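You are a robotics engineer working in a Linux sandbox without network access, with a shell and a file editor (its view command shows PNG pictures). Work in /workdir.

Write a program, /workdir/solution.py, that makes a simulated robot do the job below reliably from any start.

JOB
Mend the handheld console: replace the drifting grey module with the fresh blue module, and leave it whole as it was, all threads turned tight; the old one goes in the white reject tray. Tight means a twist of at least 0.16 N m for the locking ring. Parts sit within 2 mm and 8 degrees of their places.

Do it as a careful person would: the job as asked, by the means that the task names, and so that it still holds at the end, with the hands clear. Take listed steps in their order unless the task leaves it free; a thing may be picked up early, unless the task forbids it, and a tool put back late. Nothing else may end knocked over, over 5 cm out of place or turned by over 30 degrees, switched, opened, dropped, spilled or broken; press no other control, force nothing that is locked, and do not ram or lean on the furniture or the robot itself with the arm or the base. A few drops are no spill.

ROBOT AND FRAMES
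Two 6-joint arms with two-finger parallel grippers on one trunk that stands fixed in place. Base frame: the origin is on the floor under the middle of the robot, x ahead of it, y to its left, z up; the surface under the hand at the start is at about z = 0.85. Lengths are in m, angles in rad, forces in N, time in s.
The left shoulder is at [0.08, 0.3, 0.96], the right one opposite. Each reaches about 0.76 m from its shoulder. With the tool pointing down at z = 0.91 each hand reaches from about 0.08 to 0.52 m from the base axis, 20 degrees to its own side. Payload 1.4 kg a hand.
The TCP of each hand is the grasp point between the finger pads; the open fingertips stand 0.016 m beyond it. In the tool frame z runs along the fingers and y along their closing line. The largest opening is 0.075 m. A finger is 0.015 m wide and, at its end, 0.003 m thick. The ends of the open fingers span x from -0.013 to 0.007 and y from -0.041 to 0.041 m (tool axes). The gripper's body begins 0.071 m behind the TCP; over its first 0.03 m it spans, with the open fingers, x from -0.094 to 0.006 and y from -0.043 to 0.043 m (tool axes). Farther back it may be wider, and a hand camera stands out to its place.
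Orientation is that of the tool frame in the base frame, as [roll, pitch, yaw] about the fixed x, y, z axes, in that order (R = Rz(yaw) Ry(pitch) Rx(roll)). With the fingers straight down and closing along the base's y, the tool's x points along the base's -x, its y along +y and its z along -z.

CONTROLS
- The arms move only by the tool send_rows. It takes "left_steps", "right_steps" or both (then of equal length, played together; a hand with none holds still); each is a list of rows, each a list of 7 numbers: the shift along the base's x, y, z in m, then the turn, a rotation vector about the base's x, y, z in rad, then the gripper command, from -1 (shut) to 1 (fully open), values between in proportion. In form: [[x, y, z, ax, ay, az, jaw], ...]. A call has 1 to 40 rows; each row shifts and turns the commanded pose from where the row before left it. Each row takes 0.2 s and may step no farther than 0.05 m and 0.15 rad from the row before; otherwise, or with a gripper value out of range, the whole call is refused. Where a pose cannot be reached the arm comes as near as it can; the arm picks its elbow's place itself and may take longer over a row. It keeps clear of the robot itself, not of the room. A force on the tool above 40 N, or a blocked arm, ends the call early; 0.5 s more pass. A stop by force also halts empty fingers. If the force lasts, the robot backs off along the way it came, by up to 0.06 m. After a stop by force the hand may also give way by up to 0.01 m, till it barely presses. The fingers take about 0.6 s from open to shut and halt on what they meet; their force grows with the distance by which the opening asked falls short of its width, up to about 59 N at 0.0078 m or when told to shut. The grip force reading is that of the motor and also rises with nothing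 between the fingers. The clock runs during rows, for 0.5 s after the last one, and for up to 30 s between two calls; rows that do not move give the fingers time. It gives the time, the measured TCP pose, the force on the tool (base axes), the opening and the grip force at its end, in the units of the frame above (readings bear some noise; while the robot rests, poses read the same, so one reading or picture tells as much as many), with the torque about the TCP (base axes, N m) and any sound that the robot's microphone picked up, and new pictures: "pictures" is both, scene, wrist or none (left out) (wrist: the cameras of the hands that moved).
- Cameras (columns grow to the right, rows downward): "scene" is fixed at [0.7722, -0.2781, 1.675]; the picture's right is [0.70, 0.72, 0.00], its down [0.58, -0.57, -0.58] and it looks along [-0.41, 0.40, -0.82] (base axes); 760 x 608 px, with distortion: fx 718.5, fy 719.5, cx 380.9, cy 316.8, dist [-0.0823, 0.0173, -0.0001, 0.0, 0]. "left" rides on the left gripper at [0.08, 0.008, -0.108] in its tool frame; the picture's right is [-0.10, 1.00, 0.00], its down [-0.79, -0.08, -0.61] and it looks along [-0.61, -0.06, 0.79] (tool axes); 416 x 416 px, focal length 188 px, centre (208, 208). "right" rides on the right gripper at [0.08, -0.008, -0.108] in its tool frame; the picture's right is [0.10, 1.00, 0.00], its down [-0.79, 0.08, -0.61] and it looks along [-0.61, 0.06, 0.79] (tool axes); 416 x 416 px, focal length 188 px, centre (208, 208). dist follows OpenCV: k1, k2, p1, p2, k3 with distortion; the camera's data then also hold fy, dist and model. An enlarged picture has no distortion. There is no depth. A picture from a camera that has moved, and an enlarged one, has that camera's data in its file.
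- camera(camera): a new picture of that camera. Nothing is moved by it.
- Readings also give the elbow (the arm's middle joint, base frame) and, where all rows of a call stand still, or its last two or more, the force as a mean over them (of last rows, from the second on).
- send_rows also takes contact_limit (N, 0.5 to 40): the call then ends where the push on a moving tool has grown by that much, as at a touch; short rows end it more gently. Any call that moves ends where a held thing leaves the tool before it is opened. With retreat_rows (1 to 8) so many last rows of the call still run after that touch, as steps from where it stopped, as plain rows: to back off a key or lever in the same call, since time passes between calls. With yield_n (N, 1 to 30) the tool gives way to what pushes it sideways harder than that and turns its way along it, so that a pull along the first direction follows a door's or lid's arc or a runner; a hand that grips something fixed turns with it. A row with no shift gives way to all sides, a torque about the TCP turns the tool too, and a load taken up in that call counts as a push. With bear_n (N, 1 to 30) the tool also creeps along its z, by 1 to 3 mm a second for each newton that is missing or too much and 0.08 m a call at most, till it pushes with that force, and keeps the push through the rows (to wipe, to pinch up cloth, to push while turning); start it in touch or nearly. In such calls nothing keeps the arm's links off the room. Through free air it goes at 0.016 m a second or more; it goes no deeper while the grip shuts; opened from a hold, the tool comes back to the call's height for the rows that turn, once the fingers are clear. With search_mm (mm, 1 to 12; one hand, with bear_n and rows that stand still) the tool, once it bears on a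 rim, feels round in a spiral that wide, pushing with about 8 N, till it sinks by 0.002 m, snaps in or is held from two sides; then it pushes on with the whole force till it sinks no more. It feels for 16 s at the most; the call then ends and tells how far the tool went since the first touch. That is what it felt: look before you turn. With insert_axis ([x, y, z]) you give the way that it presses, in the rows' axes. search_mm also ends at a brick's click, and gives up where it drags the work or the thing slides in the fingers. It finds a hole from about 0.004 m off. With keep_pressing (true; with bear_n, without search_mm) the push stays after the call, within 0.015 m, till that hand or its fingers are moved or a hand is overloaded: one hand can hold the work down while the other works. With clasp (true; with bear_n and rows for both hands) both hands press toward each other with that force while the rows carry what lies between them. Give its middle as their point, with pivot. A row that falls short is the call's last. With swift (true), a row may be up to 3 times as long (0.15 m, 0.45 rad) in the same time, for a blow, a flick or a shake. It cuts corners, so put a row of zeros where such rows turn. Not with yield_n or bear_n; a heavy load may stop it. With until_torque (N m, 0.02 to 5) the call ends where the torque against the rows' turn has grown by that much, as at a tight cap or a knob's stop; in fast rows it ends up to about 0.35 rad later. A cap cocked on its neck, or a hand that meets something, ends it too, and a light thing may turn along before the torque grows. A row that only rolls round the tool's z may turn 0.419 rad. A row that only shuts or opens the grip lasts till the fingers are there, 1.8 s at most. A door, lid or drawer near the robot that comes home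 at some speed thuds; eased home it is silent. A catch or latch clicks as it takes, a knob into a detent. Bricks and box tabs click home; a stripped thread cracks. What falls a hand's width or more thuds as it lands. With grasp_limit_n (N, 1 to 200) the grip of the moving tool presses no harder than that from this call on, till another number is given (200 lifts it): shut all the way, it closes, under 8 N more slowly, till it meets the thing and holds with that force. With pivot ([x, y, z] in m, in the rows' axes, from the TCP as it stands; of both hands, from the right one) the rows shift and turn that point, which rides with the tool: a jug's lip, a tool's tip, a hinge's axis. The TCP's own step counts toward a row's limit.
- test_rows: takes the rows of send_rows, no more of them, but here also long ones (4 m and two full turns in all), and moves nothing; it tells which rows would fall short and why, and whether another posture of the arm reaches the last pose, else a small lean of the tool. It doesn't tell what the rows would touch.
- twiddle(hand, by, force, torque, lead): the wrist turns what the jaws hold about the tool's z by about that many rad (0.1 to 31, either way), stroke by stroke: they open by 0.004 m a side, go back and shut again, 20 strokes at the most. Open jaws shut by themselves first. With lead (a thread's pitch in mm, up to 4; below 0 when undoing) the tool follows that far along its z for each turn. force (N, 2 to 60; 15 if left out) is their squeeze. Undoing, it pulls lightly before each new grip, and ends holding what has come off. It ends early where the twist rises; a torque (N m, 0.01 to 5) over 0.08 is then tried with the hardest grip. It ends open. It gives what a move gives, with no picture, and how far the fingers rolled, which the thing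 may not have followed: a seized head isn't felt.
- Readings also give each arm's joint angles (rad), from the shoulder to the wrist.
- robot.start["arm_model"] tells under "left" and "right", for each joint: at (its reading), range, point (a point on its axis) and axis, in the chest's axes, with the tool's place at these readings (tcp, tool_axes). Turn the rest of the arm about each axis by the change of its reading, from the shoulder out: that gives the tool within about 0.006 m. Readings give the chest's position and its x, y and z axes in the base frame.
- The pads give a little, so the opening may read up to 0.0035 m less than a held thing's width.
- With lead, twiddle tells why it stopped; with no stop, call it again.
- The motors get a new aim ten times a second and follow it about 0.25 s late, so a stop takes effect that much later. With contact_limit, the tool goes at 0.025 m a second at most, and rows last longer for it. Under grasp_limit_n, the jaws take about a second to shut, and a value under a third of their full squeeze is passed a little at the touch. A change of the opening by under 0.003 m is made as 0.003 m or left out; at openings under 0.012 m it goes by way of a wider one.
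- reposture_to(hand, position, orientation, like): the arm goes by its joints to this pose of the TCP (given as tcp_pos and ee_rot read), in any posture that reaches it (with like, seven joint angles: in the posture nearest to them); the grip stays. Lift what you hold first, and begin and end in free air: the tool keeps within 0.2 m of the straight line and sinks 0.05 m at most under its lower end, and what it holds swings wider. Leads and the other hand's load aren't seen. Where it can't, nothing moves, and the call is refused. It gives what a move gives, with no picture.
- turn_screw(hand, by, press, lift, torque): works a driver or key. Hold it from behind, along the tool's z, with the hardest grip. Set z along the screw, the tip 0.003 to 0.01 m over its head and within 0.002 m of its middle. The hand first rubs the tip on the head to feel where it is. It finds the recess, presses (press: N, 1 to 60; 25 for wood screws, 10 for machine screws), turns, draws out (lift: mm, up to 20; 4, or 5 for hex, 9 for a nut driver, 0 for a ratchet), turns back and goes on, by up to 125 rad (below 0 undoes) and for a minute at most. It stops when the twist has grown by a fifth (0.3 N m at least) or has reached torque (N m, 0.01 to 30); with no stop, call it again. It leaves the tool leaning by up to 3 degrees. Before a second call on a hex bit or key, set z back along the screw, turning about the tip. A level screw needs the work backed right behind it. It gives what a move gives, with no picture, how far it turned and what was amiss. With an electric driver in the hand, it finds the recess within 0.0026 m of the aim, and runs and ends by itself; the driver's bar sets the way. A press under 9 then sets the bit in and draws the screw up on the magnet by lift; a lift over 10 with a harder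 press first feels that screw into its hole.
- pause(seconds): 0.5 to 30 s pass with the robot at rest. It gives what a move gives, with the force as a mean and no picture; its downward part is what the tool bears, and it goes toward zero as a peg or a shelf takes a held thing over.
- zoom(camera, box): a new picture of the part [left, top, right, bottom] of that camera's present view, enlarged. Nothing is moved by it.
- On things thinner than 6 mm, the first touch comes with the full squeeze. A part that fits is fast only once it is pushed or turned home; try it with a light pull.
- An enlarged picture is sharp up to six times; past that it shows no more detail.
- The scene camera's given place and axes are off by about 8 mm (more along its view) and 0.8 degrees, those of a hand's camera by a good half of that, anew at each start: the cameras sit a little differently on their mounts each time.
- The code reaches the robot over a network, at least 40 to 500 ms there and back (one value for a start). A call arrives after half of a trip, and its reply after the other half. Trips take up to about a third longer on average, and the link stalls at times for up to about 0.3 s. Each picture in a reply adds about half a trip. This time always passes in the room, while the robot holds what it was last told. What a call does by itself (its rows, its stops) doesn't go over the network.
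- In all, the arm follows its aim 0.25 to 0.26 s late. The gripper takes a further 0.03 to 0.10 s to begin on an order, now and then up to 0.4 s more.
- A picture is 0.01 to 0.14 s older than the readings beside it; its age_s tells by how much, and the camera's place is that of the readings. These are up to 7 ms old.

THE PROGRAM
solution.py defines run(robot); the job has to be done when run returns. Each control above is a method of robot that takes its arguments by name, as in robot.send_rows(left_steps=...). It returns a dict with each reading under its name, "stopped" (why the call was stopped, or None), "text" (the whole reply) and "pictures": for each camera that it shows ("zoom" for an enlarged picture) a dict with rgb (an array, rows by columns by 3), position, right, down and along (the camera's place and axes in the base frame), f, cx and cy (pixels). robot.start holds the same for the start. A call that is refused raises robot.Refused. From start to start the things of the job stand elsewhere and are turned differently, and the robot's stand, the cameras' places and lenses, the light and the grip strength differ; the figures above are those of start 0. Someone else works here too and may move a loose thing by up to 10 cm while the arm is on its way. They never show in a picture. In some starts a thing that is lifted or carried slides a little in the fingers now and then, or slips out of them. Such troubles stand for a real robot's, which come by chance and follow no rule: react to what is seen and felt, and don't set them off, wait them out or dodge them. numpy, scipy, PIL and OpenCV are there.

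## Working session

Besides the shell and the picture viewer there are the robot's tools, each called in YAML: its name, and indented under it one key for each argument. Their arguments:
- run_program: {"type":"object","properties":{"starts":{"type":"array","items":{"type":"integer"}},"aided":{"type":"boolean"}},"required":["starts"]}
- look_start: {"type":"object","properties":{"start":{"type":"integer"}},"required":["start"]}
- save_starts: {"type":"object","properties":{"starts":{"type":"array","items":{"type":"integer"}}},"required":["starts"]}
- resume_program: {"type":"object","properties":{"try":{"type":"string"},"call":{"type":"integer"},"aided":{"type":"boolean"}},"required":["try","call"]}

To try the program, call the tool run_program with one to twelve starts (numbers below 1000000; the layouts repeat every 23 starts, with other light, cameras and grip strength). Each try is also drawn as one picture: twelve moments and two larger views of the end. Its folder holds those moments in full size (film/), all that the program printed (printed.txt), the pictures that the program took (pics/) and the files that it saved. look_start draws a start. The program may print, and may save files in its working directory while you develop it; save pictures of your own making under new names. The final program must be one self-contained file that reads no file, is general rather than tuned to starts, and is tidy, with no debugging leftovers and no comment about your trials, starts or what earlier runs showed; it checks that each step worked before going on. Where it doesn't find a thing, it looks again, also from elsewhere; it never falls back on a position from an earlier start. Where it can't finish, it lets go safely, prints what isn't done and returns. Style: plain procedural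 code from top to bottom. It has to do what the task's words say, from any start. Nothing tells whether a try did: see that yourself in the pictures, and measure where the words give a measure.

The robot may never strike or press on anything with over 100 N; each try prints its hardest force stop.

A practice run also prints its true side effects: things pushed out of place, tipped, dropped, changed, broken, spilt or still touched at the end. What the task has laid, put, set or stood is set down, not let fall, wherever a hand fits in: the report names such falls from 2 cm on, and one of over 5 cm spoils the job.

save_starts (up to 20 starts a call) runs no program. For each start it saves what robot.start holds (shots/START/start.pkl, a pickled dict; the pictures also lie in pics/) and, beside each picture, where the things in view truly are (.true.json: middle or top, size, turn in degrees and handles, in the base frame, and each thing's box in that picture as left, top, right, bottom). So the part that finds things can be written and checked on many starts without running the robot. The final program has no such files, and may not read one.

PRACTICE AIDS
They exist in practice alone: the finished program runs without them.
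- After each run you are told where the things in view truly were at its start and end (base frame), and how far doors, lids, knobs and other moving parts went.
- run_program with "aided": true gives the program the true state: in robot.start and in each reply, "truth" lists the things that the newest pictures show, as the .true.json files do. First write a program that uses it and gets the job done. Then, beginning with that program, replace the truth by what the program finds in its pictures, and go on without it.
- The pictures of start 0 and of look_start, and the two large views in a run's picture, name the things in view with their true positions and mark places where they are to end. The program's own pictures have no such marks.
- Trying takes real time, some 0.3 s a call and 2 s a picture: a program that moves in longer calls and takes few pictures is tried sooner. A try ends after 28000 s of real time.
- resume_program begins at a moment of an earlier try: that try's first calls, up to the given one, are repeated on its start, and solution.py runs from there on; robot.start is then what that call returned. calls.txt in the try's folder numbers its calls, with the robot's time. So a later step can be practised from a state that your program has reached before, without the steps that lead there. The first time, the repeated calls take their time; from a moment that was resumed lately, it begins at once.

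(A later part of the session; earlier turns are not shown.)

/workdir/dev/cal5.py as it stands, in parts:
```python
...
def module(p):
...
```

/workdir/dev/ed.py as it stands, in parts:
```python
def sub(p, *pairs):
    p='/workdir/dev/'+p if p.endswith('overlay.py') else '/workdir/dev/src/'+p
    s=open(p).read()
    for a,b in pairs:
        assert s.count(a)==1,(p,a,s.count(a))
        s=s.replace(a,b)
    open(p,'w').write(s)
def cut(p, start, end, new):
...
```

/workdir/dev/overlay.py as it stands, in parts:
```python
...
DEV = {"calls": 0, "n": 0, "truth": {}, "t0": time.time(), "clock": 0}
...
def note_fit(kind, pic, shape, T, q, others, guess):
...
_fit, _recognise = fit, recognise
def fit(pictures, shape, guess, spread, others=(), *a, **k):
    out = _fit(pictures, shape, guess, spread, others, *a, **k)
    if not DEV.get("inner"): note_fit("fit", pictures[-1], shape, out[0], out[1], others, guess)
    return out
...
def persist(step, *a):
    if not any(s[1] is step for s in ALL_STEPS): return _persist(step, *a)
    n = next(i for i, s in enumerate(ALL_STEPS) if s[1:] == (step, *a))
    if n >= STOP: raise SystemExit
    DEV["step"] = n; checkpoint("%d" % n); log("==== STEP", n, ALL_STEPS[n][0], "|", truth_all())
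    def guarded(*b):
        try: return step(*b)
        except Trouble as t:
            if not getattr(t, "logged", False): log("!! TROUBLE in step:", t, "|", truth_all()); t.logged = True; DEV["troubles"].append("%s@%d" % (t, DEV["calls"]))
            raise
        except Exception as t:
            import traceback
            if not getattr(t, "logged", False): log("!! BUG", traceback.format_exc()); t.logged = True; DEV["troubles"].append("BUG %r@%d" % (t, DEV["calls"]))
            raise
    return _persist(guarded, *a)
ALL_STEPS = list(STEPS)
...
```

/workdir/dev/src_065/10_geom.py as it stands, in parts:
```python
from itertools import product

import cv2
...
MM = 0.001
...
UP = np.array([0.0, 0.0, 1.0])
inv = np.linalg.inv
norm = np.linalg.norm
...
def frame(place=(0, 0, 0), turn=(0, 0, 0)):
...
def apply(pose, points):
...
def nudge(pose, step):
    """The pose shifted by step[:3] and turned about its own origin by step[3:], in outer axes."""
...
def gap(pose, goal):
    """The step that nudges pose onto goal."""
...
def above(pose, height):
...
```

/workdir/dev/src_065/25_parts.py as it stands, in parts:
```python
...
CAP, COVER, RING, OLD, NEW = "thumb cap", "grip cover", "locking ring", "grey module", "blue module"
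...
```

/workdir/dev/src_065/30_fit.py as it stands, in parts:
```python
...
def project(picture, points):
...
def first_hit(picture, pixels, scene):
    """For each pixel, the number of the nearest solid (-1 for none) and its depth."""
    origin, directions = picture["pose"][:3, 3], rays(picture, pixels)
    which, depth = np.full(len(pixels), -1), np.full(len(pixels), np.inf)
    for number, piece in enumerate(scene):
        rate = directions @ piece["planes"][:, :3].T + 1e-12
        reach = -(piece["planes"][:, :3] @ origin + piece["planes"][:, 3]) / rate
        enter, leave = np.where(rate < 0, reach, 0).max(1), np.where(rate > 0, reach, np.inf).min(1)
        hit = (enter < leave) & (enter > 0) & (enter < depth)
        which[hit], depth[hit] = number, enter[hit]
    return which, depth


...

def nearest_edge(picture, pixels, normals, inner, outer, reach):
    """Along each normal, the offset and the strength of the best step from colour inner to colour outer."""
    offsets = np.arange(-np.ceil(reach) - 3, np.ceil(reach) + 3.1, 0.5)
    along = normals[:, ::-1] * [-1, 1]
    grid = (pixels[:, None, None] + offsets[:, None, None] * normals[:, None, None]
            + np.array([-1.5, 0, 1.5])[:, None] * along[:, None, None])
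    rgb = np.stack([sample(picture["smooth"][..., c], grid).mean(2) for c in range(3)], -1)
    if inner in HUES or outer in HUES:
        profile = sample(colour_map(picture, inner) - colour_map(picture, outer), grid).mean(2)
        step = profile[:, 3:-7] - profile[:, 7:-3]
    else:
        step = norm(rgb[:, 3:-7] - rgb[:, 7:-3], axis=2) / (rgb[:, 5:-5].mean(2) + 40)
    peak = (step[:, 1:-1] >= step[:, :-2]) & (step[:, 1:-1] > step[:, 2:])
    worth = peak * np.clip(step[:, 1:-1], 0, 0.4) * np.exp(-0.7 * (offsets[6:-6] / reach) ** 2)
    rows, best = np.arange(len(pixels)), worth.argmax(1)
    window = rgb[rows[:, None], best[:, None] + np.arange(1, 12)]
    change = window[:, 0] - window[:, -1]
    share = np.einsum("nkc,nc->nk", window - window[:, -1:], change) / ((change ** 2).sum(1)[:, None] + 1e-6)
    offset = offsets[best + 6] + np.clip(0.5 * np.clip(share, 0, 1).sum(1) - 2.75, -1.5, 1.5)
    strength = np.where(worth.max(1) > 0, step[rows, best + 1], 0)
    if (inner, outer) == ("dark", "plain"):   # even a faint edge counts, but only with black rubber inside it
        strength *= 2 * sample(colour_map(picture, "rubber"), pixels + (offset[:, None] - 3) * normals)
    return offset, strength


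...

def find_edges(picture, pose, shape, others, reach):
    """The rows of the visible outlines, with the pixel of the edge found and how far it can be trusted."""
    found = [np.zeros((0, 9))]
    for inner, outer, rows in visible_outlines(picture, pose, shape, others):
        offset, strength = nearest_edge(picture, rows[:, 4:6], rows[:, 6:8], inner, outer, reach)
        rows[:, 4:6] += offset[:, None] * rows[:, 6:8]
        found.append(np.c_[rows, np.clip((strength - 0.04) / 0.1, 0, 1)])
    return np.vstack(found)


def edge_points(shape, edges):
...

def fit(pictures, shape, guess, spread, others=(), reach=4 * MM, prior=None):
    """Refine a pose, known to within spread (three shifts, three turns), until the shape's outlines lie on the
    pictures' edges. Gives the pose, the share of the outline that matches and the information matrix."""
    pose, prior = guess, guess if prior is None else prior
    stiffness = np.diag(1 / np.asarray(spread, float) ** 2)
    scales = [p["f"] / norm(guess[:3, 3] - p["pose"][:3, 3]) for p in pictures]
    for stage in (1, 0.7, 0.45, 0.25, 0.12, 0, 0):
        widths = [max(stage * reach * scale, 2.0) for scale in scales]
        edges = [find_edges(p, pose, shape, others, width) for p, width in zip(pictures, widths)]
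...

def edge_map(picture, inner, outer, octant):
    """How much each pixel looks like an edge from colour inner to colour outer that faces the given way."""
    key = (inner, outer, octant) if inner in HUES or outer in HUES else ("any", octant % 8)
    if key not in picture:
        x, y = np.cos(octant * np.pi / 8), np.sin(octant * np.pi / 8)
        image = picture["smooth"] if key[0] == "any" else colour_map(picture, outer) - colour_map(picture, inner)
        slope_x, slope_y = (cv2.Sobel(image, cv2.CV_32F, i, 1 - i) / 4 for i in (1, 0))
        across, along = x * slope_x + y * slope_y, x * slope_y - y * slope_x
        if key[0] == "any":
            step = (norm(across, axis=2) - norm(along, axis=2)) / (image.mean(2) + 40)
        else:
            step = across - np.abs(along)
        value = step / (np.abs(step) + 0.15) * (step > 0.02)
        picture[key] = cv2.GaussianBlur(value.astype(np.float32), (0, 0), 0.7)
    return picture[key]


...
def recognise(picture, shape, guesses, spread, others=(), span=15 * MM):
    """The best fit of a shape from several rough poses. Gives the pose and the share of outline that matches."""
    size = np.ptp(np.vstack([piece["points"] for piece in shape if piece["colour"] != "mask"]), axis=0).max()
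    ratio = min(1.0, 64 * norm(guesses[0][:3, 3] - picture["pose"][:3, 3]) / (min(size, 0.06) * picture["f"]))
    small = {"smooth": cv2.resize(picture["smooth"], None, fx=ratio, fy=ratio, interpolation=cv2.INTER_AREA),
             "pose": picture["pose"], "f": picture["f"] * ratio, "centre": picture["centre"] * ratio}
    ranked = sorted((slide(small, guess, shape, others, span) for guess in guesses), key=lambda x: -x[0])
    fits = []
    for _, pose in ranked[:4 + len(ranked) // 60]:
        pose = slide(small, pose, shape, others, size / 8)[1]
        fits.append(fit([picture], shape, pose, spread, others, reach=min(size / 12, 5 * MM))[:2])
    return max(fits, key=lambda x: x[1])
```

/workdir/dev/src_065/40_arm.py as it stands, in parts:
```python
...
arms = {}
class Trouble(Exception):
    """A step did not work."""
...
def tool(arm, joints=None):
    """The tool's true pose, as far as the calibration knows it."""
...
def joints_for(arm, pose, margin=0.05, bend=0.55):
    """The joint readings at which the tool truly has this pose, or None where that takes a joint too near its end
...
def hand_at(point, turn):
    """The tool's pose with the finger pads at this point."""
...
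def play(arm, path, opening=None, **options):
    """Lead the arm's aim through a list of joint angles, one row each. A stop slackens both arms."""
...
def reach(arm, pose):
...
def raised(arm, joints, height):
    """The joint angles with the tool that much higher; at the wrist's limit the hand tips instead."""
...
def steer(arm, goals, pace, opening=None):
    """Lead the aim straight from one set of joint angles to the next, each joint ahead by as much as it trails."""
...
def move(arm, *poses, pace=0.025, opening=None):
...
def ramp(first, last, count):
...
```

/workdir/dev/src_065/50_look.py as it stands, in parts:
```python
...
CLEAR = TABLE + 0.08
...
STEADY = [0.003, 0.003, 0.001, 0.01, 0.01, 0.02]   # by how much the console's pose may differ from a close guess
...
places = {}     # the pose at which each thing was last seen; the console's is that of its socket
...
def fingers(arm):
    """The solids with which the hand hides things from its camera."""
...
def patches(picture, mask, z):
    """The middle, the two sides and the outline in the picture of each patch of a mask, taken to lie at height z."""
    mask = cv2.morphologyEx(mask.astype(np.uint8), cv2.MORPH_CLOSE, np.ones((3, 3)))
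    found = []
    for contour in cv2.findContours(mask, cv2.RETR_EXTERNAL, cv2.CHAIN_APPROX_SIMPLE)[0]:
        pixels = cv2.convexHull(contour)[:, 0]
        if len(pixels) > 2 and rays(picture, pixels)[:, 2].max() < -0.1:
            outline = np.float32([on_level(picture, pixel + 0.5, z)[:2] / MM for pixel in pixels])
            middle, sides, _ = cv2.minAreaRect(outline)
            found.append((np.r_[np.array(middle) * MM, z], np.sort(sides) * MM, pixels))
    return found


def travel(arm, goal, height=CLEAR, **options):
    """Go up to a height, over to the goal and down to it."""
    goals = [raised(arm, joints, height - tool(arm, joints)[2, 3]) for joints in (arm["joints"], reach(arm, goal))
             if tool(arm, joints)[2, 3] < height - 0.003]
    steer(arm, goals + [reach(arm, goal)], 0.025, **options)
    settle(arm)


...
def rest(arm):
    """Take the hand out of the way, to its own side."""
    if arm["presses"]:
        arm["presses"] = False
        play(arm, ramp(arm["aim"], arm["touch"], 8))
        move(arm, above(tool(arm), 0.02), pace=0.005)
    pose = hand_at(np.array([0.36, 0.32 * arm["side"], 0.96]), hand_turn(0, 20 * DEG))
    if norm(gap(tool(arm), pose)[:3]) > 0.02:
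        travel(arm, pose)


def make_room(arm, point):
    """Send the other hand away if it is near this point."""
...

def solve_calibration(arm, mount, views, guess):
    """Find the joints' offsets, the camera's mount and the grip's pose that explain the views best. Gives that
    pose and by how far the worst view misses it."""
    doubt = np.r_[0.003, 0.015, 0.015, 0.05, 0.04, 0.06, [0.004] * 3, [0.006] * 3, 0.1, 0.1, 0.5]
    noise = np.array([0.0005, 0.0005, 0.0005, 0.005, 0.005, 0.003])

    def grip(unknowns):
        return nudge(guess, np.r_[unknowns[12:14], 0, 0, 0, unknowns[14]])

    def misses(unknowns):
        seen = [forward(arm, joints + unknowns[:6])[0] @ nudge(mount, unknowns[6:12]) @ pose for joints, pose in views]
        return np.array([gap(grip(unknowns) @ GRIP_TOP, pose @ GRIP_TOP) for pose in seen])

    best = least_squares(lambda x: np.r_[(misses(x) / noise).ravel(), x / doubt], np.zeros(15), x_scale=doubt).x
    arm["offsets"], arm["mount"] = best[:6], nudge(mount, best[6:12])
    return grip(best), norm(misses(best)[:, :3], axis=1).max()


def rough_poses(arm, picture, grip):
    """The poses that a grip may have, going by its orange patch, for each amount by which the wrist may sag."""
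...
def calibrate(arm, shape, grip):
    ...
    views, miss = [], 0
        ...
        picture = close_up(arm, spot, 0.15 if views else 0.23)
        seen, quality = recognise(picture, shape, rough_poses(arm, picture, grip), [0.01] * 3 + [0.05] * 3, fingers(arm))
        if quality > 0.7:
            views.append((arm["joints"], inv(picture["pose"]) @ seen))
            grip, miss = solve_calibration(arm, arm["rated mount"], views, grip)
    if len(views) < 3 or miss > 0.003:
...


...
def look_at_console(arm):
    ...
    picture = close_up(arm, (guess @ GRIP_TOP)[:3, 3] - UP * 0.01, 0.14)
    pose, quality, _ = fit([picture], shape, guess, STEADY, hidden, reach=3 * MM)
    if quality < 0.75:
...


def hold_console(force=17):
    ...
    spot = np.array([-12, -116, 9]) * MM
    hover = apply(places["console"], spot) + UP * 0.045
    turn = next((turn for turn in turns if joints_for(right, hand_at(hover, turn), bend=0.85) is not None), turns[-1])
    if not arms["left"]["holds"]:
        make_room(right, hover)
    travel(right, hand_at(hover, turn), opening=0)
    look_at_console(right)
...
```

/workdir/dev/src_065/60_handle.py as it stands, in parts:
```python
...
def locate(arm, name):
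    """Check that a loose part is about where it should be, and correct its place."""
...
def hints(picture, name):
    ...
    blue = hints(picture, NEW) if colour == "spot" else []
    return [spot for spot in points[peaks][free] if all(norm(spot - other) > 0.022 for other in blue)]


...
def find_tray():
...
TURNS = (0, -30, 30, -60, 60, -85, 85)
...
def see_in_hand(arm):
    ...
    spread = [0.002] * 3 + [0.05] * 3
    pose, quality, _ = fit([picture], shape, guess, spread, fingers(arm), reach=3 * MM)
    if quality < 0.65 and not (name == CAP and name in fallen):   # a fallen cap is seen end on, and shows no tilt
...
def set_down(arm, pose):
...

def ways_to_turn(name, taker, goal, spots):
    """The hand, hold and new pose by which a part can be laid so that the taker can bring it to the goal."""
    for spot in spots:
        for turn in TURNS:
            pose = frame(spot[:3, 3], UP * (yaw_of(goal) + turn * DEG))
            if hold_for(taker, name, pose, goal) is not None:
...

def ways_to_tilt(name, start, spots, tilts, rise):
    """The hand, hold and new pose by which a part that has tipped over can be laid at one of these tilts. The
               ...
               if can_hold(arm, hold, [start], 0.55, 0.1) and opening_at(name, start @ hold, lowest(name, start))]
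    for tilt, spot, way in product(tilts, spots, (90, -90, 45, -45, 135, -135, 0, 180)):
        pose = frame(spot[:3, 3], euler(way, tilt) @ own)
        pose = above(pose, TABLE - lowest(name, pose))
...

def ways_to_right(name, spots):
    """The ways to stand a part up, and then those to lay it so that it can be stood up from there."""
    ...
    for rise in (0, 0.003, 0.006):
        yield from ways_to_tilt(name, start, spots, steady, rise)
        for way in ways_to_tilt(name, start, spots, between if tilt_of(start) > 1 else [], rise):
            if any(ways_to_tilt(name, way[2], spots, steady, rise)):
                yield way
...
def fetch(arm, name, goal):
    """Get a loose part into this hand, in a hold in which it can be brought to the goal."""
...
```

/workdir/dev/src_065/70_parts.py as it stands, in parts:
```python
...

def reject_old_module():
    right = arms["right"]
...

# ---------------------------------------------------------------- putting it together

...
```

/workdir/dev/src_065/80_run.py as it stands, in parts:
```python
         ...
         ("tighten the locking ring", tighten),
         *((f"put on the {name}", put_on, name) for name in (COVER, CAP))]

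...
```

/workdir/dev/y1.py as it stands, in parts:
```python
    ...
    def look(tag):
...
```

```bash
cd /workdir/dev; cat > /tmp/e.py <<'EOF'
import sys; sys.path.insert(0, "/workdir/dev")
from ed import sub, cut
sub("10_geom.py",
('''from itertools import product
''', '''"""Replace the drifting joystick module of a handheld console.

Both arms are first calibrated on the console through their hand cameras, by fitting the outlines of simple solids
to enlarged pictures. The right hand then holds the console down while the left takes off thumb cap, grip cover,
locking ring and grey module. The grey module goes into the reject tray, and the left hand fits the blue one and puts
the other parts back. A step that goes wrong raises Trouble, and is tried again after a new look.
"""
from itertools import product
'''))
sub("30_fit.py",
('''        reach = -(piece["planes"][:, :3] @ origin + piece["planes"][:, 3]) / rate
        enter, leave = np.where(rate < 0, reach, 0).max(1), np.where(rate > 0, reach, np.inf).min(1)''',
'''        meets = -(piece["planes"][:, :3] @ origin + piece["planes"][:, 3]) / rate
        enter, leave = np.where(rate < 0, meets, 0).max(1), np.where(rate > 0, meets, np.inf).min(1)'''),
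('inner, outer, reach):', 'inner, outer, width):'),
('np.arange(-np.ceil(reach) - 3, np.ceil(reach) + 3.1, 0.5)', 'np.arange(-np.ceil(width) - 3, np.ceil(width) + 3.1, 0.5)'),
('(offsets[6:-6] / reach)', '(offsets[6:-6] / width)'),
('def find_edges(picture, pose, shape, others, reach):', 'def find_edges(picture, pose, shape, others, width):'),
('rows[:, 6:8], inner, outer, reach)', 'rows[:, 6:8], inner, outer, width)'),
('fit([picture], shape, pose, spread, others, reach=min(size / 12, 5 * MM))[:2])', 'fit(picture, shape, pose, spread, others, min(size / 12, 5 * MM)))'),
)
cut("30_fit.py", "def fit(", "def edge_map(", '''def fit(picture, shape, guess, spread, others, span=3 * MM):
    """Refine a pose, known to within spread (three shifts, three turns), until the shape's outlines lie on edges
    up to span away in the picture. Gives the pose and the share of the outline that matches."""
    pose, stiffness = guess, np.diag(1 / np.asarray(spread, float) ** 2)
    scale = picture["f"] / norm(guess[:3, 3] - picture["pose"][:3, 3])
    for stage in (1, 0.7, 0.45, 0.25, 0.12, 0, 0):
        width = max(stage * span * scale, 2.0)
        edges = find_edges(picture, pose, shape, others, width)
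        if len(edges) < 12:
            return guess, 0.0
        pixels, normals, trust = edges[:, 4:6], edges[:, 6:8], edges[:, 8]
        for strictness in (0.7, 0.5, 0.35):
            points = apply(pose, edge_points(shape, edges))
            local = apply(inv(picture["pose"]), points)
            miss = ((pixels - project(picture, points)) * normals).sum(1)
            slope = np.c_[normals, -(local[:, :2] * normals).sum(1) / local[:, 2]] * picture["f"] / local[:, 2:]
            slope = slope @ picture["pose"][:3, :3].T
            slope = np.c_[slope, np.cross(points - pose[:3, 3], slope)]
            soft = max(strictness * width, 1.0)
            weighted = slope.T * (trust / (1 + (miss / soft) ** 2) ** 2 / (2 * soft) ** 2)
            step = np.linalg.solve(weighted @ slope + stiffness, weighted @ miss + stiffness @ gap(pose, guess))
            pose = nudge(pose, step)
    return pose, np.sum((trust > 0.3) & (np.abs(miss) < 1.5)) / max(len(edges), 40)


''')
sub("50_look.py",
('''            middle, sides, _ = cv2.minAreaRect(outline)
            found.append((np.r_[np.array(middle) * MM, z]''', '''            centre, sides, _ = cv2.minAreaRect(outline)
            found.append((np.r_[np.array(centre) * MM, z]'''),
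('''def travel(arm, goal, height=CLEAR, **options):
    """Go up to a height, over to the goal and down to it."""
    goals = [raised(arm, joints, height - tool(arm, joints)[2, 3]) for joints in (arm["joints"], reach(arm, goal))
             if tool(arm, joints)[2, 3] < height - 0.003]
    steer(arm, goals + [reach(arm, goal)], 0.025, **options)
''', '''def travel(arm, goal, opening=None):
    """Stop pressing, go up clear of everything, over to the goal and down to it."""
    if arm["presses"]:
        arm["presses"] = False
        play(arm, ramp(arm["aim"], arm["touch"], 8))
        move(arm, above(tool(arm), 0.02), pace=0.005)
    goals = [raised(arm, joints, CLEAR - tool(arm, joints)[2, 3]) for joints in (arm["joints"], reach(arm, goal))
             if tool(arm, joints)[2, 3] < CLEAR - 0.003]
    steer(arm, goals + [reach(arm, goal)], 0.025, opening)
'''),
('''    """Take the hand out of the way, to its own side."""
    if arm["presses"]:
        arm["presses"] = False
        play(arm, ramp(arm["aim"], arm["touch"], 8))
        move(arm, above(tool(arm), 0.02), pace=0.005)
''', '''    """Take the hand out of the way, to its own side."""
'''),
('def solve_calibration(arm, mount, views, guess):', 'def solve_calibration(arm, views, guess):'),
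('''    noise = np.array([0.0005, 0.0005, 0.0005, 0.005, 0.005, 0.003])
''', '''    noise = np.array([0.0005, 0.0005, 0.0005, 0.005, 0.005, 0.003])
    mount = arm["rated mount"]
'''),
('solve_calibration(arm, arm["rated mount"], views, grip)', 'solve_calibration(arm, views, grip)'),
('''        seen, quality = recognise(picture, shape, rough_poses(arm, picture, grip), [0.01] * 3 + [0.05] * 3, fingers(arm))
''', '''        guesses = rough_poses(arm, picture, grip)
        seen, quality = recognise(picture, shape, guesses, [0.01] * 3 + [0.05] * 3, fingers(arm))
'''),
('pose, quality, _ = fit([picture], shape, guess, STEADY, hidden, reach=3 * MM)', 'pose, quality = fit(picture, shape, guess, STEADY, hidden)'),
('''    hover = apply(places["console"], spot) + UP * 0.045
    turn = next((turn for turn in turns if joints_for(right, hand_at(hover, turn), bend=0.85) is not None), turns[-1])
    if not arms["left"]["holds"]:
        make_room(right, hover)
    travel(right, hand_at(hover, turn), opening=0)''', '''    over = apply(places["console"], spot) + UP * 0.045
    turn = next((turn for turn in turns if joints_for(right, hand_at(over, turn), bend=0.85) is not None), turns[-1])
    if not arms["left"]["holds"]:
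        make_room(right, over)
    travel(right, hand_at(over, turn), opening=0)'''),
)
sub("60_handle.py",
('all(norm(spot - other) > 0.022 for other in blue)', 'all(norm(spot - patch) > 0.022 for patch in blue)'),
('pose, quality, _ = fit([picture], shape, guess, spread, fingers(arm), reach=3 * MM)', 'pose, quality = fit(picture, shape, guess, spread, fingers(arm))'),
('''def ways_to_turn(name, taker, goal, spots):''', '''def ways_to_turn(name, taker, goal, sites):'''),
('''    for spot in spots:
        for turn in TURNS:
            pose = frame(spot[:3, 3]''', '''    for site in sites:
        for turn in TURNS:
            pose = frame(site[:3, 3]'''),
('def ways_to_tilt(name, start, spots, tilts, rise):', 'def ways_to_tilt(name, start, sites, tilts, rise):'),
('''    for tilt, spot, way in product(tilts, spots, (90, -90, 45, -45, 135, -135, 0, 180)):
        pose = frame(spot[:3, 3]''', '''    for tilt, site, way in product(tilts, sites, (90, -90, 45, -45, 135, -135, 0, 180)):
        pose = frame(site[:3, 3]'''),
('def ways_to_right(name, spots):', 'def ways_to_right(name, sites):'),
('ways_to_tilt(name, start, spots, steady, rise)\n', 'ways_to_tilt(name, start, sites, steady, rise)\n'),
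('ways_to_tilt(name, start, spots, between', 'ways_to_tilt(name, start, sites, between'),
('ways_to_tilt(name, way[2], spots, steady', 'ways_to_tilt(name, way[2], sites, steady'),
)
cut("70_parts.py", "def reject_old_module():", "# ---------------------------------------------------------------- putting", '''def in_reject_tray():
    """Look whether the grey module lies in the reject tray."""
    def within():
        return OLD not in lost and norm(places[OLD][:2, 3] - places["tray"][:2, 3]) < 0.03

    find_tray()
    if within():
        locate(arms["right"], OLD)
    return within()


def reject_old_module():
    right = arms["right"]
    if right["holds"] or not in_reject_tray():
        fetch(right, OLD, places["tray"])
        set_down(right, places["tray"])
        if not in_reject_tray():
            raise Trouble("the grey module is not in the reject tray")


''')
sub("80_run.py",
('''for name in (COVER, CAP))]''', '''for name in (COVER, CAP)),
         ("see that the grey module is still in the reject tray", reject_old_module)]'''))
sub("overlay.py",
('''def fit(pictures, shape, guess, spread, others=(), *a, **k):
    out = _fit(pictures, shape, guess, spread, others, *a, **k)
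    if not DEV.get("inner"): note_fit("fit", pictures[-1],''', '''def fit(pictures, shape, guess, spread, others=(), *a, **k):
    out = _fit(pictures, shape, guess, spread, others, *a, **k)
    if not DEV.get("inner"): note_fit("fit", pictures,'''),
('''    n = next(i for i, s in enumerate(ALL_STEPS) if s[1:] == (step, *a))''', '''    n = next(i for i, s in enumerate(ALL_STEPS) if s[1:] == (step, *a) and i >= DEV.get("step", 0))'''),
)
EOF
python3 /tmp/e.py; cd ..; awk 'length > 120 {print FILENAME": "FNR": "length}' dev/src/*.py; dev/build.sh dev/full.py
```

```text
1798 solution.py
```

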